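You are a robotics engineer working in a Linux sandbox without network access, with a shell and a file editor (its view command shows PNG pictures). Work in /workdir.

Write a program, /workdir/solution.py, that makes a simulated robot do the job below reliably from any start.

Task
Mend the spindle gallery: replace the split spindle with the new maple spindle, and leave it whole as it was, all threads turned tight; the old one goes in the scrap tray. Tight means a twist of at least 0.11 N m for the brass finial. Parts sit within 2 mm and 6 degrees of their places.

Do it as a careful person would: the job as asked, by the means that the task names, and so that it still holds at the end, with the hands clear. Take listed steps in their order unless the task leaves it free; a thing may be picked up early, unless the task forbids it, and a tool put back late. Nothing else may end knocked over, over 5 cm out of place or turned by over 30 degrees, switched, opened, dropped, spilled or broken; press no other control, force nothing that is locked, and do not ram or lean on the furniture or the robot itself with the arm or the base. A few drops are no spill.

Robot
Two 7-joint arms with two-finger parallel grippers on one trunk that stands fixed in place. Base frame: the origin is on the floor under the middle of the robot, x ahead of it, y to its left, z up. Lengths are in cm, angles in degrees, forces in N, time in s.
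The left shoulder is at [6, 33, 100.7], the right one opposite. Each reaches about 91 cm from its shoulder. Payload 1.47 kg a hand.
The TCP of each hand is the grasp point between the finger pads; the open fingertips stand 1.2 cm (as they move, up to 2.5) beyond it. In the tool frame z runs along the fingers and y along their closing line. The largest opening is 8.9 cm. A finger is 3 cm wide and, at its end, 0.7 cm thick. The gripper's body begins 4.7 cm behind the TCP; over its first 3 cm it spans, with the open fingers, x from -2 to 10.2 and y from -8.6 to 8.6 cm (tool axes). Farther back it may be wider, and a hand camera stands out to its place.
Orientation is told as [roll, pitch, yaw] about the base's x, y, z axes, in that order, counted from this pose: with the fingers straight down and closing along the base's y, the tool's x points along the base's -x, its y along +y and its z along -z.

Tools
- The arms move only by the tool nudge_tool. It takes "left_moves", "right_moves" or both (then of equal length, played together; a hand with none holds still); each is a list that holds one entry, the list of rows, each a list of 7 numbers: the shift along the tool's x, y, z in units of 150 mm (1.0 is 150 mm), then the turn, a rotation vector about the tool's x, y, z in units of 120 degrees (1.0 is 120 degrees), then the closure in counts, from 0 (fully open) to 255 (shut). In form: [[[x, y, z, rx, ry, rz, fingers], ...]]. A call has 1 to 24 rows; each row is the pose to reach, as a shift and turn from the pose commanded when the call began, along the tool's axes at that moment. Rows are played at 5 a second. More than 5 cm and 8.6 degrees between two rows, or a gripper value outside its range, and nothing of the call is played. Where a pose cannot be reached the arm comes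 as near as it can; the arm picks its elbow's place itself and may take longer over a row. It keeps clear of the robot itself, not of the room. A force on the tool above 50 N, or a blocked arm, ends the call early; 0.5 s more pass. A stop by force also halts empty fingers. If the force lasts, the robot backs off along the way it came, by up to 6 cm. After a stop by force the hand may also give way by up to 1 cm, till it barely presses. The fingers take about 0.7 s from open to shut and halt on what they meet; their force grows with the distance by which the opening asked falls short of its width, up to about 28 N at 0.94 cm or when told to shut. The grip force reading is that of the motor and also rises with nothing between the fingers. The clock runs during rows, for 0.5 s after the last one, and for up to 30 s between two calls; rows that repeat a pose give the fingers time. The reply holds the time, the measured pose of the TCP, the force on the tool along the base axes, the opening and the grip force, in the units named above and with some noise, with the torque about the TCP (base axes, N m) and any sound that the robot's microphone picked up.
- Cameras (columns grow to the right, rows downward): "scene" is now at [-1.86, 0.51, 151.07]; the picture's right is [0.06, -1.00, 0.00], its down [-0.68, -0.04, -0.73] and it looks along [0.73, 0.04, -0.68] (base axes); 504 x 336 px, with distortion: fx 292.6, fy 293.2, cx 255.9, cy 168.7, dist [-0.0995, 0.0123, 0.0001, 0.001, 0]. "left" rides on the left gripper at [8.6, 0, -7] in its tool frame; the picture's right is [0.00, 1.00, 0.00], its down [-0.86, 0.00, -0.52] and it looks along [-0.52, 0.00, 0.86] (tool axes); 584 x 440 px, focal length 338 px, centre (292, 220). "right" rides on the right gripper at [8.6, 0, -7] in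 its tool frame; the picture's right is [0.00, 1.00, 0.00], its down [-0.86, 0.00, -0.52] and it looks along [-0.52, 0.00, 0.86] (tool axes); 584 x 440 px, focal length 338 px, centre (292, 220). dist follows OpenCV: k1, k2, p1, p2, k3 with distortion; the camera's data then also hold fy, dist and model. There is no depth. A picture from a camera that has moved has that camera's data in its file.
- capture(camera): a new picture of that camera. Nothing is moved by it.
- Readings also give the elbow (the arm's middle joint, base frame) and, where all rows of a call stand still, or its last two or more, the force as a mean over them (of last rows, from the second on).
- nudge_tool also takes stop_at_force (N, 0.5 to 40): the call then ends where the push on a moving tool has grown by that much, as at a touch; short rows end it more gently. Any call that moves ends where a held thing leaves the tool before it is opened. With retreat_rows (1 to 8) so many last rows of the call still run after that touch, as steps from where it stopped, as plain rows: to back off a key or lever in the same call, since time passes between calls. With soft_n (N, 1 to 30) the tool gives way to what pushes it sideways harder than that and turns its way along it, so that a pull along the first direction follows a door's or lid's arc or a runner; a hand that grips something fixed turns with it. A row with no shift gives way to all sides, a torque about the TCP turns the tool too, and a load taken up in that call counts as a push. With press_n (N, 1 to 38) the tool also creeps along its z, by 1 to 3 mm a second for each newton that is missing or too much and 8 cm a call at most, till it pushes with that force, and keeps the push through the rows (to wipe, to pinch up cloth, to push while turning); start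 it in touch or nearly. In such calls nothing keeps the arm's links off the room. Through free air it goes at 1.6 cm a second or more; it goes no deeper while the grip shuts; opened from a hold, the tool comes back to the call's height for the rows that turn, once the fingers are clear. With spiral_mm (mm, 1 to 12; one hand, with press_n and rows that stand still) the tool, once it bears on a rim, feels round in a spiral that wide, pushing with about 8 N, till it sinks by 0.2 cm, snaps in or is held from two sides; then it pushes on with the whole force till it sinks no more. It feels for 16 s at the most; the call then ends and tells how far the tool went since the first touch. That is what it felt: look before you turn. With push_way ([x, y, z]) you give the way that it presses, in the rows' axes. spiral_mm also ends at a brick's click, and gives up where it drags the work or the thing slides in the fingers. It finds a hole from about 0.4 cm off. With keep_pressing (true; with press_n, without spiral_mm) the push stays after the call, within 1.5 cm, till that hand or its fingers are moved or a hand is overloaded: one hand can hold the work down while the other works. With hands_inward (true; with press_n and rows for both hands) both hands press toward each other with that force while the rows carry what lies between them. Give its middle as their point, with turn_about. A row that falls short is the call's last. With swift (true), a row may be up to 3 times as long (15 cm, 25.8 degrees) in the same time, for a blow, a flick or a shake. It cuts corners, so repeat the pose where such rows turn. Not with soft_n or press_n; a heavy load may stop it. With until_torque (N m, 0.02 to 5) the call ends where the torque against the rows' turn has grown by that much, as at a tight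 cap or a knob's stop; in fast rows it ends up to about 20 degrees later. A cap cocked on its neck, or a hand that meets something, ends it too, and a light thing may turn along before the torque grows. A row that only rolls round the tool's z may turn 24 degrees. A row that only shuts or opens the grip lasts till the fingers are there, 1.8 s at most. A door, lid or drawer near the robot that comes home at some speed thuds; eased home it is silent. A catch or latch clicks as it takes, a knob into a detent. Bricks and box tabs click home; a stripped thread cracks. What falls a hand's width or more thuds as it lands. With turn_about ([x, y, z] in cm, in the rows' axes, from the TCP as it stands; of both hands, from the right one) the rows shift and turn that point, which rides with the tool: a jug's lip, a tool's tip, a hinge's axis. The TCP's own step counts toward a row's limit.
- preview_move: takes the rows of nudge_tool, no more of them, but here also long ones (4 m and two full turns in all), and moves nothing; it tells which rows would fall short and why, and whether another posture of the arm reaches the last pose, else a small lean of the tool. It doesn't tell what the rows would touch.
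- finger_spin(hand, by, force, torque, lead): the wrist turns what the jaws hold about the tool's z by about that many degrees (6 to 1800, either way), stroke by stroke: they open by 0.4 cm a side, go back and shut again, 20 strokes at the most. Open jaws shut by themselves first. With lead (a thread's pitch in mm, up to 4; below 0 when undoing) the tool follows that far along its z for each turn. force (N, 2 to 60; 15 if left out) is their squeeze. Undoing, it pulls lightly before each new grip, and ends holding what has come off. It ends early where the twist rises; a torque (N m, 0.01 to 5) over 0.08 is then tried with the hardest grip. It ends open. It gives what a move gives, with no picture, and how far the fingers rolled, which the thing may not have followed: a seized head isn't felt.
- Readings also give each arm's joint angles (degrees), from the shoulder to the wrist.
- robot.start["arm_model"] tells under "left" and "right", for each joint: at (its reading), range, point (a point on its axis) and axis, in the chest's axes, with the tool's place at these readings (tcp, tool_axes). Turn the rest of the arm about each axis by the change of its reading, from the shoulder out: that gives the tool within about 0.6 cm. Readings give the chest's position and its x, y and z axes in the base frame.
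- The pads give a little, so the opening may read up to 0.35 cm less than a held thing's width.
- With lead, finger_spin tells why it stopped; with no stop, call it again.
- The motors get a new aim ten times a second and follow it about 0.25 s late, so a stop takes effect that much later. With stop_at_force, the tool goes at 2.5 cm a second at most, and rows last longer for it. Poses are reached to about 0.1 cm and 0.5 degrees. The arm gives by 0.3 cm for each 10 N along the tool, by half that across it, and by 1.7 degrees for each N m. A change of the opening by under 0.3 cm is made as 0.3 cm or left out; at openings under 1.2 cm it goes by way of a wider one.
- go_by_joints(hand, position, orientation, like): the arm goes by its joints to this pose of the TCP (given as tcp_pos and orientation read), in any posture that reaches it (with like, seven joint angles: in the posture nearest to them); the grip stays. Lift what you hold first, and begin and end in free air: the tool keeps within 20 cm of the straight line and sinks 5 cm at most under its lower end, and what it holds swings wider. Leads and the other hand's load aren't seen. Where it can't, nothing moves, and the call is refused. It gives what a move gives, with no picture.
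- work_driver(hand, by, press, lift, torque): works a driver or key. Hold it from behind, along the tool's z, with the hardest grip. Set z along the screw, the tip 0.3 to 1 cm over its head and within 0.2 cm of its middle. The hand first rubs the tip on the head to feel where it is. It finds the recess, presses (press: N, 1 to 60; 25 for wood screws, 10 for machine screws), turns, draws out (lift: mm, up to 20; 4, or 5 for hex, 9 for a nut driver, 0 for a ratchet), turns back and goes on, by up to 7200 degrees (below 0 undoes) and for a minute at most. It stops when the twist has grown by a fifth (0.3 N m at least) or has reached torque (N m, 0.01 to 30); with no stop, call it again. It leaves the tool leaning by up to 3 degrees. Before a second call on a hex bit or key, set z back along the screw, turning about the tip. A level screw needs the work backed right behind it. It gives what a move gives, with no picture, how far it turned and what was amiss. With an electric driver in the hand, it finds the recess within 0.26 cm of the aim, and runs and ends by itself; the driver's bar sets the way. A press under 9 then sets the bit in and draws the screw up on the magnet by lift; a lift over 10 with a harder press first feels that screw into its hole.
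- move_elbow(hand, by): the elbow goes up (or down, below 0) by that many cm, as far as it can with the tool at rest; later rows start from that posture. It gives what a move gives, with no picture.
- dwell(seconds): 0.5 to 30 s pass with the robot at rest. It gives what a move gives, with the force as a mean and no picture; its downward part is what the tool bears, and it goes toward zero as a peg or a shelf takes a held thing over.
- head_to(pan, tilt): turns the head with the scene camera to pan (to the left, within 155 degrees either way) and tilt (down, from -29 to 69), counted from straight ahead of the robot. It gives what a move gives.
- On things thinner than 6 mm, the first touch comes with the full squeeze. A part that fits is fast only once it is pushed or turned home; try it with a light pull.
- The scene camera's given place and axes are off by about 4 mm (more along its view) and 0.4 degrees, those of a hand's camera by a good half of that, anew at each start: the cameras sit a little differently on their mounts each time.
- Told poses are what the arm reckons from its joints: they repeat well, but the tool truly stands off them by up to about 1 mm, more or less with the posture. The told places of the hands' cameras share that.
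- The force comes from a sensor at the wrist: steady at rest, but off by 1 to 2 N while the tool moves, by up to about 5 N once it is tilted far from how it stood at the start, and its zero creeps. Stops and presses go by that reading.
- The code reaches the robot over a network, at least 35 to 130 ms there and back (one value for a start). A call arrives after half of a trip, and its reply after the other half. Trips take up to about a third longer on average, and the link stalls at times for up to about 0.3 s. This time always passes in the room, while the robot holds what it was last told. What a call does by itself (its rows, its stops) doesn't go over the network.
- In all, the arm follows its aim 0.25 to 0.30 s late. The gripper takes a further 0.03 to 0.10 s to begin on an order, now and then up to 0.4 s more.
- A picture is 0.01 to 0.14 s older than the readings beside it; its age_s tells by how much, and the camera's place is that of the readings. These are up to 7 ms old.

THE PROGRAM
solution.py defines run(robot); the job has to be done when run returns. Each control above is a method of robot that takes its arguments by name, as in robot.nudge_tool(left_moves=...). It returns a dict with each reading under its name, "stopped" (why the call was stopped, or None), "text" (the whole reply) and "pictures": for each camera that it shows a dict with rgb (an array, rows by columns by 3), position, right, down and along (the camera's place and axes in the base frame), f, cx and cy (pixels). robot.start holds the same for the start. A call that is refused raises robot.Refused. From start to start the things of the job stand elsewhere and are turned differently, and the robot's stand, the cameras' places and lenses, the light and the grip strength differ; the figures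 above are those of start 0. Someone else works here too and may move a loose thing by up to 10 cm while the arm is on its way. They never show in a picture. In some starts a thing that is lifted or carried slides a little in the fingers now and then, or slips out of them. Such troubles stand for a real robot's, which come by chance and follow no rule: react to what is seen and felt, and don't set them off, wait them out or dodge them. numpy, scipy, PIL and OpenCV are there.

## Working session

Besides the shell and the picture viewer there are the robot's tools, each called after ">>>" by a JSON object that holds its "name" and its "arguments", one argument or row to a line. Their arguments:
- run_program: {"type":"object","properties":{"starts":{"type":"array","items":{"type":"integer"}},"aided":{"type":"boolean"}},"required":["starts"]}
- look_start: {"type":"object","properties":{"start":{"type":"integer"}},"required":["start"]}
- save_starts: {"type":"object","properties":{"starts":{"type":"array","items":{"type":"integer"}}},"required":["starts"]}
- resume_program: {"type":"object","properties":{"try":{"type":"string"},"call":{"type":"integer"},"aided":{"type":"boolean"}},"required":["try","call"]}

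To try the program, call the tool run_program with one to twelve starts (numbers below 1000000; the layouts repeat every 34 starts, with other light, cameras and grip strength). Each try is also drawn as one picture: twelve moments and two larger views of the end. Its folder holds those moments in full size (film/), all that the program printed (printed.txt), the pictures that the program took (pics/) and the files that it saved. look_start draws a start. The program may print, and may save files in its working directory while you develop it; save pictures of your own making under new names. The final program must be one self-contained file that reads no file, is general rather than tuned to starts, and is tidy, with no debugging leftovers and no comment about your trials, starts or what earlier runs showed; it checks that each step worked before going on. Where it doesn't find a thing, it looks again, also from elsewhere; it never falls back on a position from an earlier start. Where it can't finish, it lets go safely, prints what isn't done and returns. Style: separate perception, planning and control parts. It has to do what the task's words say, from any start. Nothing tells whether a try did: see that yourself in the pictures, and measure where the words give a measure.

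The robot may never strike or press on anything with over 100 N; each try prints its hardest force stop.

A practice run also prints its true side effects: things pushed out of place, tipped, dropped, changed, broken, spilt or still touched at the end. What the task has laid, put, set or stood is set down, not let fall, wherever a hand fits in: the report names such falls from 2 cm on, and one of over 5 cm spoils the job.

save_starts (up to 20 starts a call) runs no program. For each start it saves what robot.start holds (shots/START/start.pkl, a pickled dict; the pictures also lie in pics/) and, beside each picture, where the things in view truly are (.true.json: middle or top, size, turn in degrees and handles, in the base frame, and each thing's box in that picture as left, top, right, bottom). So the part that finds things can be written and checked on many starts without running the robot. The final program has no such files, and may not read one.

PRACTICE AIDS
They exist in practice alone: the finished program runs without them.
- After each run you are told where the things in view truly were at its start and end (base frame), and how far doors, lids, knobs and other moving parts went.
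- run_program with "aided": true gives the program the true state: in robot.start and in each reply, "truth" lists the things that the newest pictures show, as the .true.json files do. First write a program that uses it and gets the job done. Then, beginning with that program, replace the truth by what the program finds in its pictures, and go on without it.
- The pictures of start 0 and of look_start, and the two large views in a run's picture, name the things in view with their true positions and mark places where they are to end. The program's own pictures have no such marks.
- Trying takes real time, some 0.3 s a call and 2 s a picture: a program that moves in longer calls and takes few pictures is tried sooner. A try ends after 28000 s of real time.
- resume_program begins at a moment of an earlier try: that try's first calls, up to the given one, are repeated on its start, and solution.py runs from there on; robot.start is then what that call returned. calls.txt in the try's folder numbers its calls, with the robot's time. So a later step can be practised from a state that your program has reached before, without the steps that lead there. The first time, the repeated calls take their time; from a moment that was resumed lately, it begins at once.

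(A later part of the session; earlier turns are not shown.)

```bash
cd /workdir && cat src/job.py
```

```text
# --------------------------------------------------------------------------------------
# The job
# --------------------------------------------------------------------------------------

TRIES = 14
TIGHT = 0.12            # the twist that a finial has to stand, a little over what is asked
THREAD_ANGLE = 360 * THREAD / PITCH
SEARCH_OFFSETS = [np.zeros(3), np.zeros(3)] + [turn("z", 135 * k) @ [0.13 + 0.01 * k, 0, 0] for k in range(8)]


class Job(Arms):

    def steps(self):
        return [("find the gallery, the new spindle and the tray", self.survey),
                ("take off the finials and the rail", self.take_apart),
                ("lay the split spindle in the tray", self.scrap),
                ("set in the new spindle", self.fill_row),
                ("put the rail back", self.cap),
                ("screw both finials on tight", self.fasten),
                ("check the whole", self.inspect)]

    # Finding things

    def survey(self):
        for hand in self.hands.values():
            hand.unfold(home(hand.side))
        world = self.world = World(self.spot_gallery())
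        views = self.study("left", world.finials[1])
        views += [self.look_at(world.base.point((*world.rail.parking, 0))), *self.study("right", world.finials[0])]
        spots = [(0, 16), (-26, 10), (26, 10), (0, -4), (-26, -4), (26, -4)]
        while not take_stock(views, world):
            if not spots:
                raise Trouble("the tray, the new spindle or the split one is not to be seen")
            views.append(self.look_at(world.base.point((*spots.pop(0), 0))))

    def spot_gallery(self):
        """The gallery's base as the head sees it, or failing that a hand."""
        def views():
            for direction in (None, (0, 45), (25, 45), (-25, 45)):
                yield self.look_from_head(direction)
            for side, hand in self.hands.items():
                self.hand = hand
                hand.line(lookout(side, np.array([52, SHOULDERS[side][1] / 3, BENCH_HEIGHT + 8])))
                view = self.look()
                hand.line(home(side))
                yield view

        for view in views():
            base = find_gallery([view], (62, 0), (32, 55), range(0, 180, 6))
            if base:
                return base
        raise Trouble("the gallery is not to be seen")

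    def study(self, side, finial):
        """Look at one end of the gallery with one hand, and learn how its camera sits. Gives the views."""
        world, overviews = self.world, []
        for y in (9, 4, 14):
            overviews.append(self.look_at(world.base.point((finial.seat.p[0], y, 0)), side))
            yaws = bearing(world.base.R[:, 0]) + np.arange(-4, 5, 2)
            world.move_base(find_gallery(overviews[-1:], world.base.p, (20, 25), yaws) or world.base)
            views, above = list(overviews), finial.body.p + UP * 5.8
            for angle in (90, 0, -90):
                self.travel(within_reach(side, Pose(above, free_yaw(side, above) + angle)))
                views.append(self.look())
            if calibrate(views, world, self.cameras[side]):
                return views
        raise Trouble(f"the {side} hand's camera does not make out the gallery")

    def find(self, part):
        """Look for a lost part: first about where it was last, then all over the bench."""
        world, views = self.world, []
        x, y, _ = world.base.local(part.body.p)
        for radius, least, spots in ((14, 0.55, [(x - 7, max(y, 8) - 2), (x + 7, max(y, 8) + 6)]),
                                     (24, 0.55, [(x - 10, -2), (x + 10, -2)]),
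                                     (60, 0.5, [(-24, 12), (0, 14), (30, 12), (30, -8), (-24, -8)]),
                                     (14, 0.3, [])):
            views += [self.look_at(world.base.point((*spot, 0))) for spot in spots]
            if any(view.sees(world.tray.cloud(), []).all() for view in views):
                world.tray = find_tray(views, world) or world.tray
            body, mark = seek_part(views, world, part, radius)
            if mark > least:
                part.body, part.state = body, "loose"
                return
        raise Trouble(f"the {part.name} is not to be found")

    def sight(self, part, views):
        """Check that a part is about where it should be, and note just where, unless it is hidden."""
        if not in_sight(views, self.world, part):
            return
        body, mark = match_part(views, self.world, part, part.body, 0.4)
        if mark < 0.35:
            part.state = "lost"
            raise Mishap(f"the {part.name} is not where it was")
        if part.state == "loose":
            part.body = body

    def sight_tray(self, view):
        """Look for the tray anew if it does not show under the load."""
        world, before = self.world, self.world.tray
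        if share([view], before, steel_blue, [self.hold.riding(self.hand.tool)]) < 0.7:
            world.tray = find_tray([self.look_at(before.p)], world) or before
            if np.linalg.norm(world.tray.p - before.p) > 1:
                raise Mishap("the tray has been moved")

    # Moving parts

    def bring(self, part, goal_for):
        """Bring a part to its goal, whatever has to be found, set down or taken anew on the way."""
        failed, grasp, failures = [], None, 0
        for _ in range(TRIES):
            try:
                if part.state == "lost":
                    self.find(part)
                goal, grasp = goal_for(self.world, part), None
                if part.state != "held" and goal.reached():
                    if isinstance(goal, Seat):
                        self.world.seat(part)
                    return
                goals = [goal, *stopovers(self.world, part)]
                if part.kind is FINIALS and part.state != "held" and on_stud(self.world, part):
                    self.unscrew(part)
                elif part.state != "held":
                    grasp = choose_grasp(self.world, goals, self.hand.side, failed)
                    if not grasp:
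                        self.drag(part, *plan_drag(self.world, part))
                        continue
                    self.take(part, grasp)
                if self.put(goals if failures < 2 else goals[1:]) is goal and isinstance(goal, Bench):
                    return
                failures = 0
            except Mishap as mishap:
                self.note(part, mishap)
                failures = failures + 1 if self.holding() else 0
                if grasp and not self.load:
                    failed += [grasp] * (2 if isinstance(mishap, Blocked) else 1)
                self.back_off()
        raise Trouble(f"the {part.name} could not be brought to its place")

    def note(self, part, mishap):
        print(f"With the {part.name}: {mishap}. Trying again.")

    def back_off(self):
        for _ in range(3):
            try:
                return self.recover()
            except Mishap:
                continue
        raise Trouble("the hand does not come free")

    def drag(self, part, side, first, last):
        """Press the shut fingers on a part and draw it along the bench."""
        hand = self.use(side)
        hand.shut()
        self.travel(first.raised(3))
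        part.state = "lost"
        hand.line(first.raised(0.6), stop_at_force=5)
        if not hand.creep(-1.2, 3, hand.wrench()):
            hand.line(last.at_height(hand.pose.p[2]), 0.5)
        hand.line(hand.pose.raised(3))
        part.body = part.body.at(part.body.p + last.p - first.p)

    def approach(self, part, grasp):
        """Bring the open fingers about a part, looking at it on the way. Gives how it will be held."""
        planned, hand = part.body, self.use(grasp.side)

        def aim():
            if part.state == "seated":
                see_base(self.look(), self.world)
            else:
                self.sight(part, [self.look()])
            return following(grasp.pose, part.kind, planned, part.body)

        hand.open(grasp.opening)
        self.travel(grasp.pose.raised(rise_over(part.body, grasp.pose)))
        pose = aim()
        hand.line(pose.at_height(hand.pose.p[2]))
        try:
            hand.settle(pose, stop_at_force=5)
        except Mishap:
            part.state = "lost"
            raise
        if part.state == "loose":
            hand.settle(aim())
        return pinched(planned, part.kind, grasp.pose)

    def take(self, part, grasp):
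        hold = self.approach(part, grasp)
        zero = self.hand.wrench()
        self.pinch(part, hold)
        if not self.draw_off(zero):
            raise Mishap("it sticks")
        self.hand.line(self.hand.pose.raised(HEADROOM - 0.1), 1.0)

    def put(self, goals):
        """Bring the load to the first of `goals` that it can come to as it is held. Gives that goal."""
        self.check_hold()
        room = Room(self.world)
        for goal in goals + last_resorts(self.world, self.load, self.hold):
            placement = goal.placement(room, self.hand.side, self.hold)
            if placement:
                (self.insert if isinstance(goal, Seat) else self.set_down)(goal, *placement)
                return goal
        raise Trouble(f"there is no place for the {self.load.name}")

    def hover(self, target, grasp, height):
        """Bring the load to `height` over `target`. Gives the pose in which it would be there."""
        pose = pose_for(self.hold, self.load.kind, target, grasp.pose.yaw)
        if abs(pose.lean - grasp.pose.lean) > 10:
            raise Mishap("it has turned in the fingers")
        self.travel(pose.raised(height))
        return pose

    def set_down(self, goal, target, grasp):
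        hand, part = self.hand, self.load
        self.hover(target, grasp, HEADROOM + 0.5)
        view = self.check_hold()
        if isinstance(goal, Tray):
            self.sight_tray(view)
        self.hover(target, grasp, HEADROOM)
        self.lower()
        if part.kind is SPINDLES:       # it may fall flat and roll
            self.let_go(grasp.opening, "lost")
        else:
            self.let_go(grasp.opening, "loose")
            part.body = target.at(np.r_[part.body.p[:2], target.p[2]])
            self.sight(part, [self.look()])

    def insert(self, goal, target, grasp):
        """Feel the load into its seat, a little to another side each time that it does not go in."""
        hand, part, world = self.hand, self.load, self.world
        for offset in SEARCH_OFFSETS:
            if part.kind is SPINDLES:       # it stands out better against the bench than against the gallery
                self.travel(in_front(world, grasp.pose.raised(goal.sink + HEADROOM)))
                self.check_hold()
            self.hover(target, grasp, goal.sink + HEADROOM)
            view = self.look() if part.kind is SPINDLES else self.check_hold()
            see_base(view, world, [self.hold.riding(hand.tool)])
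            seat = max(goal.targets, key=lambda seat: (seat.R * target.R).sum())
            pose = pose_for(self.hold, part.kind, seat, grasp.pose.yaw).shifted(offset)
            hand.settle(pose.raised(goal.sink + 0.8))
            zero = hand.wrench()
            hand.feel_down(goal.sink + 1.3, 2.5)
            above = hand.pose.p[2] - pose.p[2]
            if part.kind is FINIALS and above < goal.sink + 0.2 and self.thread_takes(zero):
                return self.screw_down(part, goal.turning)
            if part.kind is not FINIALS and above < 0.3:
                self.let_go(grasp.opening, "seated")
                world.seat(part)
                return self.sight(part, [self.look()])
            if not self.draw_off(zero):
                raise Mishap("it sticks")
        raise Mishap("it does not go in")

    # Turning finials

    def regrip(self, turning, angle, height):
        """Open the fingers, swing them round the finial to `angle` and shut them again."""
        hand = self.hand
        hand.open(3.7)
        now = hand.pose.yaw - turning.pose.yaw
        if not np.allclose(hand.pose.p, turning.at(now, height).p, atol=0.12):
            hand.line(turning.at(now, height))
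        hand.play(turning.arc(now, angle, height, height))
        hand.shut()
        if abs(hand.width - thickness(FINIAL)) > 0.3:
            raise Mishap("the fingers did not close on it")

    def unscrew(self, finial):
        """Turn a finial off its stud; a light pull tells when it is free."""
        turning = plan_turning(self.world, finial)
        height = float(np.clip(finial.body.p[2] - turning.centre[2], 0, THREAD))
        turned = 0 if finial.state == "seated" else THREAD_ANGLE
        finial.body = finial.body.at(turning.centre + UP * height, np.eye(3))
        hold = self.approach(finial, Grasp(turning.side, turning.at(0, height), 4.3))
        hand, half = self.hand, turning.span / 2
        turning = turning.about(finial.body.p)
        finial.state, finial.tight = "lost", False
        for _ in range(int((THREAD_ANGLE + 900) / turning.span)):
            turned += turning.span
            hand.open(3.7)
            zero = hand.wrench() if turned >= THREAD_ANGLE else None
            self.regrip(turning, -half, height)
            risen = min(height + turning.span * PITCH / 360, THREAD + 0.05)
            hand.play(turning.arc(-half, half, height, risen))
            height = risen
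            if turned >= THREAD_ANGLE:
                self.take_over(finial, hold)
                if self.draw_off(zero):
                    return hand.line(hand.pose.raised(HEADROOM - 0.7))
                self.load, self.hold, finial.state = None, None, "lost"
        raise Trouble(f"the {finial.name} does not come off")

    def thread_takes(self, zero):
        """Give the held finial a first turn on its stud, and try it with a light pull."""
        hand = self.hand
        first = Turning(hand.side, self.hold.riding(hand.pose).p, hand.pose, 90)
        hand.play(first.arc(0, -90, 0, -0.03))
        return not self.draw_off(zero)

    def screw_down(self, finial, turning):
        """Turn a finial down to the rail, tighten it as hard as the pads can and check the twist."""
        hand, half = self.hand, turning.span / 2
        turning = turning.about(self.hold.riding(hand.pose).p)
        finial.body, finial.state = finial.seat.riding(self.world.base), "lost"
        self.load = self.hold = None
        for turned in np.arange(90, THREAD_ANGLE + 900, turning.span):
            high, low = np.maximum(THREAD - (turned + np.array([0, turning.span])) * PITCH / 360, 0)
            self.regrip(turning, half, high)
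            if not hand.play(turning.arc(half, -half, high, low), **({"until_torque": 0.07} if low < 0.12 else {})):
                break
        for count in range(10):
            self.regrip(turning, 45, 0)
            if not hand.play(turning.arc(45, -45, 0, 0, 4), **({"until_torque": TIGHT} if count >= 4 else {})):
                finial.tight = True
                break
        hand.open(4.3)
        hand.line(turning.at(hand.pose.yaw - turning.pose.yaw, 0))
        hand.play(turning.arc(hand.pose.yaw - turning.pose.yaw, 0, 0, 0))
        hand.line(turning.at(0, 4.4), 1.5)
        self.world.seat(finial)
        self.sight(finial, [self.look()])
        if not finial.tight:
            raise Mishap("it does not come tight")

    # Checks

    def check(self, parts, views):
        """Mark those of `parts` as lost that do not show in their places."""
        for part in parts:
            try:
                self.sight(part, views)
            except Mishap as mishap:
                self.note(part, mishap)

    def take_apart(self):
        for part in (*self.world.finials, self.world.rail):
            self.bring(part, parking)

    def scrap(self):
        self.bring(self.world.split, Tray)

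    def fill_row(self):
        """Set in the new spindle, and any other that is no longer in its socket."""
        world = self.world
        self.bring(world.spare, Seat)
        self.check(world.spindles, [self.look_at(world.base.point((0, 11, 0)))])
        for spindle in world.spindles:
            self.bring(spindle, Seat)

    def cap(self):
        self.bring(self.world.rail, Seat)

    def fasten(self):
        for finial in self.world.finials[::-1]:
            self.bring(finial, Seat)

    def inspect(self):
        world = self.world
        views = [self.look_at(world.base.point((x, 12, 0))) for x in STUDS]
        self.check(world.parts, views)
        self.bring(world.split, Tray)
        for part in world.parts:
            if part.state == "lost":
                self.find(part)
                if not Seat(world, part).reached():
                    raise Trouble(f"the {part.name} is not in its place")

    def stand_down(self):
        """Set down what is still held, and take the hands clear."""
        try:
            if self.load:
                self.back_off()
            if self.load:
                self.put(stopovers(self.world, self.load))
        except (Trouble, Mishap, self.robot.Refused):
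            if self.load:
                self.lower()
                self.let_go(self.hand.width + 1.0, "lost")
        if self.world:
            self.travel(home(self.hand.side))


def run(robot):
    job = Job(robot)
    steps = job.steps()
    try:
        while steps:
            steps[0][1]()
            steps.pop(0)
    except (Trouble, Mishap, robot.Refused) as trouble:
        print(f"Stopped: {trouble}. Not done: {'; '.join(name for name, _ in steps)}.")
    else:
        print("The gallery is mended, its finials are tight and the split spindle lies in the tray.")
    try:
        job.stand_down()
    except (Trouble, Mishap, robot.Refused) as trouble:
        print(f"The hand could not be taken back: {trouble}.")
```

```bash
cd /workdir && cat src/control.py
```

```text
# --------------------------------------------------------------------------------------
# Control
# --------------------------------------------------------------------------------------

SHUT, WIDEST, MAX_ROWS = 255, 8.6, 24
HOME_JOINTS = [-18.0, 15.0, 0.0, 100.0, 0.0, 65.0, 0.0]


class Hand:
    """One arm with its gripper. `pose` is the pose that it was last sent to."""

    def __init__(self, robot, side):
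        self.robot, self.side, self.reply, self.closure = robot, side, robot.start, 0
        self.take_measured_pose()

    def read(self, name):
        return np.array(self.reply[f"{self.side}_{name}"], float)

    @property
    def width(self):
        return float(self.read("width"))

    @property
    def tool(self):
        """The fingers as they are measured to stand."""
        R = Rotation.from_euler("xyz", self.read("orientation"), degrees=True).as_matrix() @ FINGERS_DOWN
        return fingers(round(self.width, 1)).at(self.read("tcp_pos"), R)

    def take_measured_pose(self):
        tool = self.origin = self.tool
        middle = free_yaw(self.side, tool.p)
        self.pose = Pose(tool.p, middle + wrap(bearing(tool.R[:, 1]) - 90 - middle),
                         np.degrees(np.arctan2(tool.R[2, 0], -tool.R[2, 2])))

    def moves(self, poses):
        """`poses` as the rows of a call."""
        rows, before = [], np.zeros(3)
        for pose in poses:
            angles = Rotation.from_matrix(self.origin.R.T @ pose.R).as_rotvec(degrees=True)
            before = min(angles, angles - 360 * unit(angles), key=lambda way: np.linalg.norm(way - before))
            rows.append([*((pose.p - self.origin.p) @ self.origin.R / 15).tolist(), *(before / 120).tolist(),
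                         self.closure])
        return {f"{self.side}_moves": [rows]}

    def can_follow(self, way):
        poses = [pose for one, other in zip([self.pose, *way], way) for pose in one.steps(other, 15, 30)]
        poses = poses[::-1][::len(poses) // MAX_ROWS + 1][::-1]
        return "fall short" not in self.robot.preview_move(**self.moves(poses))["text"]

    def play(self, poses, **options):
        """Go through `poses`, one a row. False where the twist that `until_torque` asks for ends it."""
        for first in range(0, len(poses), MAX_ROWS):
            rows = poses[first:first + MAX_ROWS]
            self.reply = self.robot.nudge_tool(**self.moves(rows), **options)
            self.pose = self.origin = rows[-1]
            if self.reply["stopped"]:
                self.take_measured_pose()
                if "until_torque" in options and "torque" in self.reply["stopped"]:
                    return False
                raise Mishap(self.reply["stopped"].split(";")[0])
        return True

    def line(self, goal, step=3.0, **options):
        """Go straight to `goal`, gently at both ends, and check that the tool has come there."""
        poses = self.pose.steps(goal, step, 7.5)
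        if len(poses) > 2:
            poses = [self.pose.toward(poses[0], 0.4), *poses[:-1], poses[-2].toward(goal, 0.7), goal]
        self.play(poses, **options)
        if np.linalg.norm(self.tool.p - goal.p) > 0.7 or np.abs(self.tool.R - goal.R).max() > 0.06:
            self.take_measured_pose()
            raise Mishap("the arm fell short")

    def settle(self, goal, **options):
        """Go to `goal` in free air, and take out what the arm reads itself to be off."""
        self.line(goal, **options)
        for _ in range(4):
            if (np.abs(self.tool.p - goal.p) < [0.055, 0.055, 0.1]).all() and np.abs(self.tool.R - goal.R).max() < 0.005:
                break
            self.origin = self.tool
            self.play([goal])

    def unfold(self, goal):
        """Go to `goal` by the joints, into the posture with the elbow up."""
        angles = Rotation.from_matrix(goal.R @ FINGERS_DOWN).as_euler("xyz", degrees=True)
        self.reply = self.robot.go_by_joints(hand=self.side, position=goal.p.tolist(),
                                             orientation=angles.tolist(), like=HOME_JOINTS)
        self.wrench()
        self.take_measured_pose()

    def open(self, width):
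        closure = int(np.clip(round((WIDEST - width) * 30.4), 0, SHUT))
        if closure != self.closure:
            self.closure = closure
            self.play([self.pose])

    def shut(self):
        self.closure = SHUT
        self.play([self.pose])

    def wrench(self):
        """The force and the torque on the tool at rest, in one row."""
        self.reply = self.robot.dwell(seconds=0.5)
        return np.r_[self.read("mean force"), self.read("wrist_torque")]

    def creep(self, by, limit, zero, step=0.1):
        """Step up or down. False where the force against that grows beyond `limit`."""
        for pose in self.pose.steps(self.pose.raised(by), step, 1):
            self.play([pose])
            against = -np.sign(by)
            if against * (self.read("ft_force")[2] - zero[2]) > limit and against * (self.wrench() - zero)[2] > limit:
                return False
        return True

    def feel_down(self, by, limit):
        """Step down, giving way to what pushes sideways, till the load is borne or caught at one end."""
        zero, start, borne = self.wrench(), self.pose, 0
        force, torque = np.zeros((2, 3))
        while self.pose.p[2] > start.p[2] - by and borne < 4:
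            step, twist = np.zeros(3), 0.0
            if np.hypot(*force[:2]) > 0.6 and np.hypot(*(self.pose.p - start.p)[:2]) < 0.3:
                step = 0.05 * unit(force * [1, 1, 0])
            if abs(torque[2]) > 0.15 and abs(self.pose.yaw - start.yaw) < 1.5:
                twist = np.copysign(0.3, torque[2])
            if force[2] > limit or abs(torque @ self.pose.R[:, 1]) > 0.15:
                borne += 1
                if not step.any() and not twist:
                    break
            else:
                step[2] = -0.1
            self.play([self.pose.shifted(step).swung(self.pose.p, twist)])
            force, torque = np.split(self.wrench() - zero, 2)


class Arms:
    """Both hands with the cameras. One hand is at work at a time; `hold` is how its `load` lies in it."""

    def __init__(self, robot):
        self.robot = robot
        self.hands = {side: Hand(robot, side) for side in SHOULDERS}
        self.cameras = {name: Camera() for name in ("scene", *SHOULDERS)}
        self.hand = self.hands["left"]
        self.world = self.load = self.hold = self.first_hold = None

    def use(self, side):
        if side != self.hand.side:
            self.travel(home(self.hand.side))
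            self.hand = self.hands[side]
            self.world.move_base(self.cameras[side].base or self.world.base)
        return self.hand

    def travel(self, goal):
        """Bring the hand and its load to `goal` by the lowest free way; the last descent stops at a touch."""
        hand = self.hand
        for way in routes(self.world, hand.side, hand.pose, goal, hand.width, self.hold):
            if hand.can_follow(way):
                break
        else:
            raise Blocked("no free way for the hand")
        for pose in way:
            if np.linalg.norm(pose.p - hand.pose.p) > 0.01 or not np.allclose(pose.R, hand.pose.R, atol=0.001):
                low = pose.p[2] < min(hand.pose.p[2] - 1, self.world.bench + FINIAL_SEAT)
                hand.line(pose, 2.0 if self.load else 3.0, **({"stop_at_force": 6} if low else {}))

    def look(self):
        side = self.hand.side
        return View(self.robot.capture(camera=side)["pictures"][side], self.cameras[side], self.hand.tool)

    def look_at(self, spot, side=None):
        """A view of `spot` from above, by the hand at work unless that is empty and too far away."""
        side = side or self.hand.side
        if not self.load and np.linalg.norm((spot - SHOULDERS[side])[:2]) > 80:
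            side = nearest_first(spot)[0]
        self.use(side)
        self.travel(lookout(side, spot))
        if not self.load:
            self.hand.open(WIDEST)
        return self.look()

    def look_from_head(self, direction=None):
        if direction:
            self.robot.head_to(pan=direction[0], tilt=direction[1])
        return View(self.robot.capture(camera="scene")["pictures"]["scene"], self.cameras["scene"])

    def holding(self):
        return self.load is not None and self.hand.width > 0.3

    def take_over(self, part, hold):
        self.load, self.hold, self.first_hold, part.state = part, hold, hold, "held"

    def pinch(self, part, hold):
        """Shut the fingers on `part` and check them by their opening."""
        self.hand.shut()
        self.take_over(part, hold)
        if not -0.45 < self.hand.width - thickness(hold) < 0.3:
            self.let_go(max(self.hand.width, thickness(hold)) + 1.0, "lost")
            raise Mishap(f"the fingers did not close on the {part.name}")

    def check_hold(self):
        """See how the load lies in the fingers now. Gives the view."""
        view = self.look()
        if not self.holding():
            raise Mishap(f"the {self.load.name} is not in the fingers")
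        seen = see_hold(view, self.world, self.load, self.hand.tool, [self.first_hold, self.hold])
        if seen:
            self.hold = pinched(seen.riding(self.hand.pose), self.load.kind, self.hand.pose).at(seen.p)
        return view

    def draw_off(self, zero):
        """Pull the load lightly up from where it sits. Where it holds fast, set it back and give False."""
        hand, start = self.hand, self.hand.pose
        if all(hand.creep(by, limit, zero, by / 4) for by, limit in self.load.kind.pulls):
            return True
        hand.line(start)
        return False

    def lower(self):
        """Lower the hand till the load or the fingers touch down."""
        hand = self.hand
        if hand.creep(self.world.bench - 0.6 - hand.tool.cloud()[:, 2].min(), 1.5, hand.wrench(), 0.15):
            raise Mishap("nothing bears it there")

    def let_go(self, opening, state):
        """Open the fingers and take the hand up from the part."""
        hand, part = self.hand, self.load
        part.body, part.state = self.hold.riding(hand.tool), state
        self.load = self.hold = None
        hand.open(opening)
        hand.line(within_reach(hand.side, hand.pose.raised(rise_over(part.body, hand.pose))), 1.5)

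    def recover(self):
        """After a mishap, bring the hand into free air. What it cannot lift freely, it lets go."""
        hand = self.hand
        zero = hand.wrench()
        if self.holding() and self.draw_off(zero):
            return
        if self.load:
            self.let_go(hand.width + 1.0, "lost")
        else:
            if hand.closure == SHUT:
                hand.open(hand.width + 1.0)
            hand.line(within_reach(hand.side, hand.pose.raised(5)), stop_at_force=10)
```

```bash
cd /workdir && cat src/plan.py
```

```text
# --------------------------------------------------------------------------------------
# Planning
# --------------------------------------------------------------------------------------

SHOULDERS = {"left": np.array([6.0, 33.0, 100.7]), "right": np.array([6.0, -33.0, 100.7])}
WRIST_LENGTH, WRIST_OFFSET, ARM_REACH, WRIST_SWING = 24.68, 7.6, 63.3, 165
LEANS, LEAN_RANGE = (0, 10, 15, 20, 25, 40, 50, 62, -10, -20, -30, -40), (-46, 66)
ASKEW = (0, 20, -20, 40, -40)
HEADROOM = 1.5          # under a load that is carried
DRAG = 4.0              # how far a part that is hemmed in is drawn along
PORCH, PORCH_END = 12.0, -19.0      # how far in front of the gallery a load is brought round, and to where


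def free_yaw(side, point):
    """The yaw at which the wrist is in the middle of its range."""
    return 180 + bearing(point - SHOULDERS[side])


def nearest_first(point):
    return sorted(SHOULDERS, key=lambda side: np.linalg.norm(point - SHOULDERS[side]))


def stretch(side, pose):
    wrist = pose.p - WRIST_LENGTH * pose.R[:, 2] - SHOULDERS[side]
    along = wrist @ pose.R[:, 2]
    return np.hypot(along, np.linalg.norm(wrist - along * pose.R[:, 2]) - WRIST_OFFSET)


def reachable(side, *poses, spare=0.0):
    return all(stretch(side, pose) <= ARM_REACH - spare and abs(pose.yaw - free_yaw(side, pose.p)) < WRIST_SWING
               and LEAN_RANGE[0] <= pose.lean <= LEAN_RANGE[1] for pose in poses)


def within_reach(side, pose):
    """`pose`, drawn toward the shoulder as far as need be."""
    for _ in range(200):
        if stretch(side, pose) < ARM_REACH:
            break
        pose = pose.shifted(0.25 * unit((SHOULDERS[side] - pose.p) * [1, 1, 0]))
    return pose


def home(side):
    point = np.array([42, np.copysign(45, SHOULDERS[side][1]), 110])
    return Pose(point, free_yaw(side, point))


def lookout(side, spot):
    """A pose from which the hand's camera looks straight down on `spot`."""
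    return within_reach(side, Pose.placing(LENS + 36 * SIGHT, spot, free_yaw(side, spot), -bearing(SIGHT[::-2])))


def in_front(world, pose):
    x, y, _ = world.base.local(pose.p)
    return pose.shifted(world.base.R @ [max(0, PORCH_END - x), max(0, PORCH - y), 0])


def crosses_gallery(world, start, goal):
    points = world.base.local(np.linspace(start.p, goal.p))[:, :2]
    return np.linalg.norm(points[-1] - points[0]) > 3 and (np.abs(points) < [-PORCH_END, PORCH - 3]).all(axis=1).any()


class Room:
    """What a hand and its load have to keep clear of."""

    def __init__(self, world, *without):
        clouds = [(body, body.cloud()) for body in world.bodies(*without)]
        self.things = [(body, cloud, cloud.min(axis=0), cloud.max(axis=0)) for body, cloud in clouds]
        self.bench = world.bench

    def clears(self, body, margin):
        """Whether `body` stays `margin` away from all things."""
        points = body.cloud()
        for thing, cloud, low, high in self.things:
            if (points.min(axis=0) < high + margin).all() and (points.max(axis=0) > low - margin).all():
                if thing.holds(points[points[:, 2] < high[2] + margin], margin).any() \
                        or body.holds(cloud, margin).any():
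                    return False
        return True

    def admits(self, bodies, poses, margin, height):
        """Whether `bodies`, which ride with the tool, keep `margin` from all things and `height` over the bench."""
        moved = [body.riding(pose) for body in bodies for pose in poses]
        return all(body.cloud()[:, 2].min() > self.bench + height and self.clears(body, margin) for body in moved)


def routes(world, side, start, goal, width, hold):
    """Free ways from `start` to `goal`, in level legs that are as low as can be, and then higher ones.

    A load is rather brought round in front of the gallery than over it.
    """
    room, bodies = Room(world), [hand_shape(width), *([hold] if hold else [])]

    def free(one, other, margin):
        poses = [other, *one.steps(other, 1.5, 6)]
        return all(stretch(side, pose) < ARM_REACH + 0.3 for pose in poses) \
            and room.admits(bodies, poses, margin, margin)

    def leg(one, other, lowest):
        for z in np.arange(lowest, 125):
            first, last = (within_reach(side, pose.at_height(z)) for pose in (one, other))
            if free(first, first, HEADROOM - 0.4) and free(first, last, HEADROOM - 0.4):
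                return [first, last]
        return []

    heights, out, back = (start.p[2], goal.p[2]), in_front(world, start), in_front(world, goal)
    direct = [(start, goal, max(heights))]
    around = [(start, out, heights[0]), (out, back, min(heights)), (back, goal, heights[1])]
    for extra in (0, 3, 7, 12):
        for plan in (around, direct) if hold and crosses_gallery(world, start, goal) else (direct, around):
            legs = [leg(one, other, z + extra) for one, other, z in plan]
            way = [start, *(pose for poses in legs for pose in poses), goal]
            if all(legs) and all(free(one, other, 0) for one, other in zip(way[::2], way[1::2])):
                yield way[1:]


def pad_point(lean, depth):
    """The point of the pads that lies `depth` above their lowest corner, and well inside them."""
    sin, cos = abs(np.sin(np.radians(lean))), np.cos(np.radians(lean))
    inset = min(PAD_HALF, depth * (1 - 0.55 * cos) / max(sin, 1e-6))
    return np.array([np.sign(lean) * (inset - PAD_HALF), 0, TIP - (depth - inset * sin) / cos])


def pinched(body, kind, tool):
    """How `body` lies in the tool's axes once the fingers have shut on it and turned it between them."""
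    hold = body.within(tool)
    axis = hold.R[:, kind.axis]
    across = max((k for k in range(3) if k != kind.axis), key=lambda k: abs(hold.R[1, k]))
    R = np.zeros((3, 3))
    R[:, kind.axis], R[1, across] = unit(axis * [1, 0, 1]), np.copysign(1, hold.R[1, across])
    third = 3 - kind.axis - across
    R[:, third] = np.cross(R[:, third - 2], R[:, third - 1])
    along = (PADS - hold.p) @ axis
    return hold.at((hold.p + along * (axis - R[:, kind.axis])) * [1, 0, 1], R)


def following(pose, kind, before, after):
    """`pose`, which was planned about a part that stood as `before`, for the part as `after`."""
    angle = bearing(after.R[:, kind.axis]) - bearing(before.R[:, kind.axis])
    return pose.swung(before.p, 0 if standing(before, kind) else angle).shifted(after.p - before.p)


def thickness(hold):
    return float(np.ptp(hold.cloud()[:, 1]))


def pose_for(hold, kind, target, yaw):
    """The pose near `yaw` in which a part that is held as `hold` comes nearest to `target`."""
    if kind is RAILS:
        yaw += wrap(bearing(target.R @ hold.R[1]) - 90 - yaw)
    elif not standing(target, kind):
        yaw += wrap(bearing(target.R[:, 2]) - yaw, 180)
    wanted, held = target.R[:, kind.axis] @ Pose(target.p, yaw).R, hold.R[:, kind.axis]
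    return Pose.placing(hold.p, target.p, yaw, wrap(bearing(wanted[::-2]) - bearing(held[::-2])))


def rise_over(body, pose):
    """How far the tool has to rise from `pose` for its open fingers to be well above `body`."""
    cloud = body.cloud()
    top = cloud[np.linalg.norm((cloud - pose.p)[:, :2], axis=1) < 6, 2].max(initial=0)
    return max(3.0, top + 1.2 - fingers(3.0).riding(pose).cloud()[:, 2].min())


def yaws_for(world, side, kind, body, askew=(0,)):
    """The yaws that are worth a try at `body`, each with its cost. A lying one may be met `askew`."""
    along, middle = bearing(world.base.R[:, 0]), free_yaw(side, body.p)
    liked = along + 180 * ((side == "left") != (kind is RAILS))
    if standing(body, kind):
        yaws = [(0, along + angle) for angle in range(0, 360, 15)]
    else:
        yaws = [(abs(off) / 8, bearing(body.R[:, kind.axis]) + way + off) for way in (0, 180) for off in askew]
    yaws = [(cost, middle + wrap(yaw - middle)) for cost, yaw in yaws]
    return [(cost + abs(yaw - liked) / 90, yaw) for cost, yaw in yaws]


class Grasp(NamedTuple):
    """A pose of a hand about a part, and how far its fingers may open there."""
    side: str
    pose: Pose
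    opening: float

    def resembles(self, side, pose):
        return side == self.side and np.allclose(pose.R, self.pose.R, atol=0.3) \
            and np.linalg.norm(pose.p - self.pose.p) < 3


def with_room(room, side, pose, hold, margin=0.1):
    """The grasp at `pose`, if the open fingers can come there from above and leave again."""
    rise = rise_over(hold.riding(pose), pose)
    if reachable(side, pose, pose.raised(rise)):
        for opening in thickness(hold) + np.array([2.0, 1.0, 3.0, 4.5]):
            if room.admits([hand_shape(opening)], [pose, *pose.steps(pose.raised(rise), 1.5, 6)], margin, 0.1):
                return Grasp(side, pose, opening)
    return None


class Turning(NamedTuple):
    """How a finial is turned on its stud: about `centre`, by `span` a stroke, to both sides of `pose`."""
    side: str
    centre: np.ndarray
    pose: Pose
    span: float

    def at(self, angle, height):
        return self.pose.swung(self.centre, angle).raised(height)

    def about(self, point):
        """The same about the vertical through `point`."""
        shift = (point - self.centre) * [1, 1, 0]
        return self._replace(centre=self.centre + shift, pose=self.pose.shifted(shift))

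    def arc(self, start, end, first_height, last_height, pace=20.0):
        """The rows of a stroke. Only a pure roll of the tool may go at the full pace."""
        rows = int(np.ceil(max(abs(end - start) / min(pace, 7.5 if self.pose.lean else pace), 1)))
        return [self.at(*row) for row in np.linspace((start, first_height), (end, last_height), rows + 1)[1:]]


def on_stud(world, finial):
    return standing(finial.body, FINIALS) and np.linalg.norm(finial.body.p - finial.seat.riding(world.base).p) < 1.3


def plan_turning(world, finial):
    centre, along = finial.seat.riding(world.base).p, bearing(world.base.R[:, 0])
    for (lean, span), side in product(((0, 240), (10, 120), (15, 120), (15, 90), (20, 90), (25, 90)),
                                      nearest_first(centre)):
        yaw = free_yaw(side, centre) + wrap(along - free_yaw(side, centre), 15)
        pose = Pose.placing(pad_point(lean, FINIALS.depth), centre, yaw, lean)
        if reachable(side, *(pose.swung(centre, k * span / 2).raised(4.5) for k in (-1, 0, 1)), spare=1.7):
            return Turning(side, centre, pose, span)
    raise Trouble(f"the {finial.name} is out of reach")


class Goal:
    """Where a part is to be set down: as any of `targets`, the best first."""
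    sink = 0.0

    def __init__(self, world, part):
        self.world, self.part = world, part

    def suits(self, side, pose, hold):
        return True

    def placement(self, room, side, hold):
        """The best target for the part as it is held, with the grasp that it is let go in, or None."""
        kind, options = self.part.kind, []
        for rank, target in enumerate(self.targets):
            for cost, yaw in yaws_for(self.world, side, kind, target):
                pose = pose_for(hold, kind, target, yaw)
                if abs(wrap(pose.yaw - yaw)) < 20 and reachable(side, pose) and self.suits(side, pose, hold) \
                        and (kind is not RAILS or abs((target.R @ hold.R[1])[2]) < 0.1):
                    options.append((cost + rank, target, pose))
        for _, target, pose in sorted(options, key=lambda option: option[0]):
            if not self.sink:       # where the fingers would reach the bench first, the part has a little way to fall
                lowest = fingers(round(thickness(hold), 1)).riding(pose).cloud()[:, 2].min()
                pose = pose.raised(np.clip(self.world.bench + 0.15 - lowest, 0, 0.7))
            grasp = with_room(room, side, pose, hold)
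            if grasp and reachable(side, pose.raised(self.sink + HEADROOM)):
                return target, grasp
        return None


class Bench(Goal):
    """A free place on the bench `near` a spot, for a part with any of the `axes` (both in the gallery's)."""

    def __init__(self, world, part, axes, near=(0, PORCH)):
        super().__init__(world, part)
        self.axes, self.near = axes, near

    def detour(self, body):
        return np.abs(self.world.base.local(body.p)[:2] - self.near).sum()

    @cached_property
    def targets(self):
        world, room, options = self.world, Room(self.world, self.part.body), []
        spots = {self.near, *product(range(-16, 50, 2), (12, 10)), *product(range(33, 50, 4), (2, 6))}
        for R in self.axes:
            lowest = resting(self.part.kind.shape, world.base.R @ R, 0)
            bodies = [lowest.at(lowest.p + world.base.point((*spot, 0))) for spot in spots]
            options += [(self.detour(body) + 30 * world.clutter(body), body) for body in bodies]
        bodies = (body for _, body in sorted(options, key=lambda option: option[0]) if room.clears(body, 2))
        return list(islice(bodies, 16))

    def reached(self):
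        body = self.part.body
        return body.cloud()[:, 2].min() < self.world.bench + 0.4 and any(body.R[2] @ R[2] > 0.99 for R in self.axes) \
            and all(self.detour(body) < self.detour(best) + 6 for best in self.targets[:1])


class Tray(Goal):
    """The scrap tray, in which a spindle is laid as flat as the hand can."""

    @cached_property
    def targets(self):
        tray, found = self.world.tray, []
        for slope, aside, way, end in product((90, 75, 62, 52, 40), (0, 10, -10, 25, -25), (0, 180), (0, 180)):
            R = tray.R @ turn("z", aside + way)
            body = resting(SPINDLE, R @ turn("y", slope) @ turn("x", end), tray.p[2] + TRAY_FLOOR)
            found.append(body.at(body.p + tray.p * [1, 1, 0] - R[:, 0] * 4.4 * (1 - np.sin(np.radians(slope)))))
        return found

    def reached(self):
        return bool((np.abs(self.world.tray.local(self.part.body.cloud())) < [7.5, 4.5, 3]).all())


class Seat(Goal):
    """The part's own place in the gallery."""

    def __init__(self, world, part):
        super().__init__(world, part)
        self.sink = part.kind.sink
        self.turning = plan_turning(world, part) if part.kind is FINIALS else None

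    @property
    def targets(self):
        seat = self.part.seat.riding(self.world.base)
        if self.turning:
            return [seat]
        return [seat, seat.at(seat.p, seat.R @ turn("z" if self.part.kind is RAILS else "x", 180))]

    def suits(self, side, pose, hold):
        if self.turning:
            start = self.turning.pose.yaw + self.turning.span / 2
            return side == self.turning.side and abs(pose.yaw - start) < 7 \
                and abs(pose.lean - self.turning.pose.lean) < 12
        return self.part.kind is not RAILS or np.linalg.norm(hold.p) < 8

    def reached(self):
        body, axis = self.part.body, self.part.kind.axis
        return (self.part.tight or not self.turning) and any(
            np.linalg.norm(body.p - seat.p) < 0.4 and body.R[:, axis] @ seat.R[:, axis] > 0.995
            and body.R[2] @ seat.R[2] > 0.995 for seat in self.targets)


def parking(world, part):
    """On the bench, the way up that the part has in the gallery."""
    return Bench(world, part, [np.eye(3), turn("z", 180)] if part.kind is RAILS else [np.eye(3)], part.parking)


def stopovers(world, part):
    """Places to set a part down and take it anew, where no single grasp brings it to its goal."""
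    if part.kind is RAILS:
        return [parking(world, part)]
    if part.kind is FINIALS:
        return [parking(world, part), Bench(world, part, [turn("z", yaw) @ LYING for yaw in (0, 180)])]
    return [Bench(world, part, [turn("z", yaw) @ turn("y", slope) for yaw in (0, 180) for slope in slopes])
            for slopes in ((90,), (62, 118))]


def last_resorts(world, part, hold):
    """The bench for a part that is held too awkwardly for anything else, in the ways from which it falls least."""
    axes = sorted((Pose(np.zeros(3), 0, lean).R @ hold.R for lean in LEANS),
                  key=lambda R: resting(part.kind.shape, R, 0).p[2])
    return [Bench(world, part, [R, turn("z", 180) @ R]) for R in axes]


def plan_grasp(world, goal, at_work, failed, margin):
    """The best grasp of the goal's part that has not `failed` twice, or None.

    It keeps `margin` from other things, and can bring the part there even if that sits a little askew in it.
    """
    part, room, others = goal.part, Room(world), Room(world, goal.part.body)
    body, kind, targets = part.body, part.kind, goal.targets
    axis, cloud, options = body.R[:, kind.axis], body.cloud(), []
    for side in SHOULDERS if targets else ():
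        far = sum(np.linalg.norm(point - SHOULDERS[side]) for point in (body.p, targets[0].p)) / 30
        for (cost, yaw), lean in product(yaws_for(world, side, kind, body, ASKEW if kind is SPINDLES else (0,)), LEANS):
            ahead = np.copysign(1, axis @ Pose(body.p, yaw).R[:, 0])
            for rank, along in enumerate([kind.neck] if standing(body, kind) else kind.spots):
                if standing(body, kind):
                    point, depth = body.p + axis * np.sign(axis[2]) * along, kind.depth
                else:
                    point = body.p + axis * ahead * along
                    depth = point[2] - cloud[np.abs((cloud - point) @ axis) < 1, 2].min() - 0.18
                options.append((far + cost + rank / 3 + abs(lean - kind.lean) / 20 + 0.5 * (side != at_work),
                                side, Pose.placing(pad_point(lean, depth), point, yaw, lean)))
    placeable = {}
    for _, side, pose in sorted(options, key=lambda option: option[0]):
        if reachable(side, pose) and sum(grasp.resembles(side, pose) for grasp in failed) < 2:
            hold = pinched(body, kind, pose)
            key = (side, *hold.p.round(1), *(hold.R if kind is RAILS else hold.R[:, 2]).round(1).flat)
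            if key not in placeable:
                placeable[key] = all(goal.placement(others, side, tilted(hold, angle)) for angle in (-3, 3))
            grasp = placeable[key] and with_room(room, side, pose, hold, margin)
            if grasp and others.admits(map(hand_shape, np.arange(thickness(hold), grasp.opening)), [pose], 0, 0):
                return grasp
    return None


def choose_grasp(world, goals, at_work, failed):
    """A grasp for the first of `goals` that there is one for, with room to spare if that can be had, or None."""
    for margin, goal in product((0.1,) if goals[0].part.state == "seated" else (0.4, 0.1), goals):
        grasp = plan_grasp(world, goal, at_work, failed, margin)
        if grasp:
            return grasp
    return None


def plan_drag(world, part):
    """How the shut fingers can press on a part that is hemmed in and draw it into the open.

    Gives the hand and its first and last pose.
    """
    body, room, cloud = part.body, Room(world, part.body), part.body.cloud()
    top = np.r_[body.p[:2], cloud[np.linalg.norm((cloud - body.p)[:, :2], axis=1) < 1.5, 2].max()]
    hemmed = part.state == "loose" and not room.clears(body, 3)
    for way in (0, 30, -30, 60, -60, 90, -90, 135, -135, 180) * hemmed:
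        ahead = turn("z", way) @ world.base.R[:, 1]
        if not all(room.clears(body.at(body.p + ahead * gone), gone / 3 - 0.2) for gone in np.linspace(1, DRAG, 4)):
            continue
        for lead, side, yaw in product((-1, 0, 1, 1.3), nearest_first(top), bearing(ahead) + np.array([0, 180])):
            middle = free_yaw(side, top)
            first = Pose(top + ahead * lead + UP * TIP, middle + wrap(yaw - middle))
            poses = [first.raised(3), first, *first.steps(first.shifted(ahead * DRAG), 1, 1)]
            if reachable(side, *poses) and room.admits([hand_shape(0.0)], poses, 0.1, 0.1):
                return side, first, poses[-1]
    raise Trouble(f"the {part.name} cannot be taken where it lies")
```

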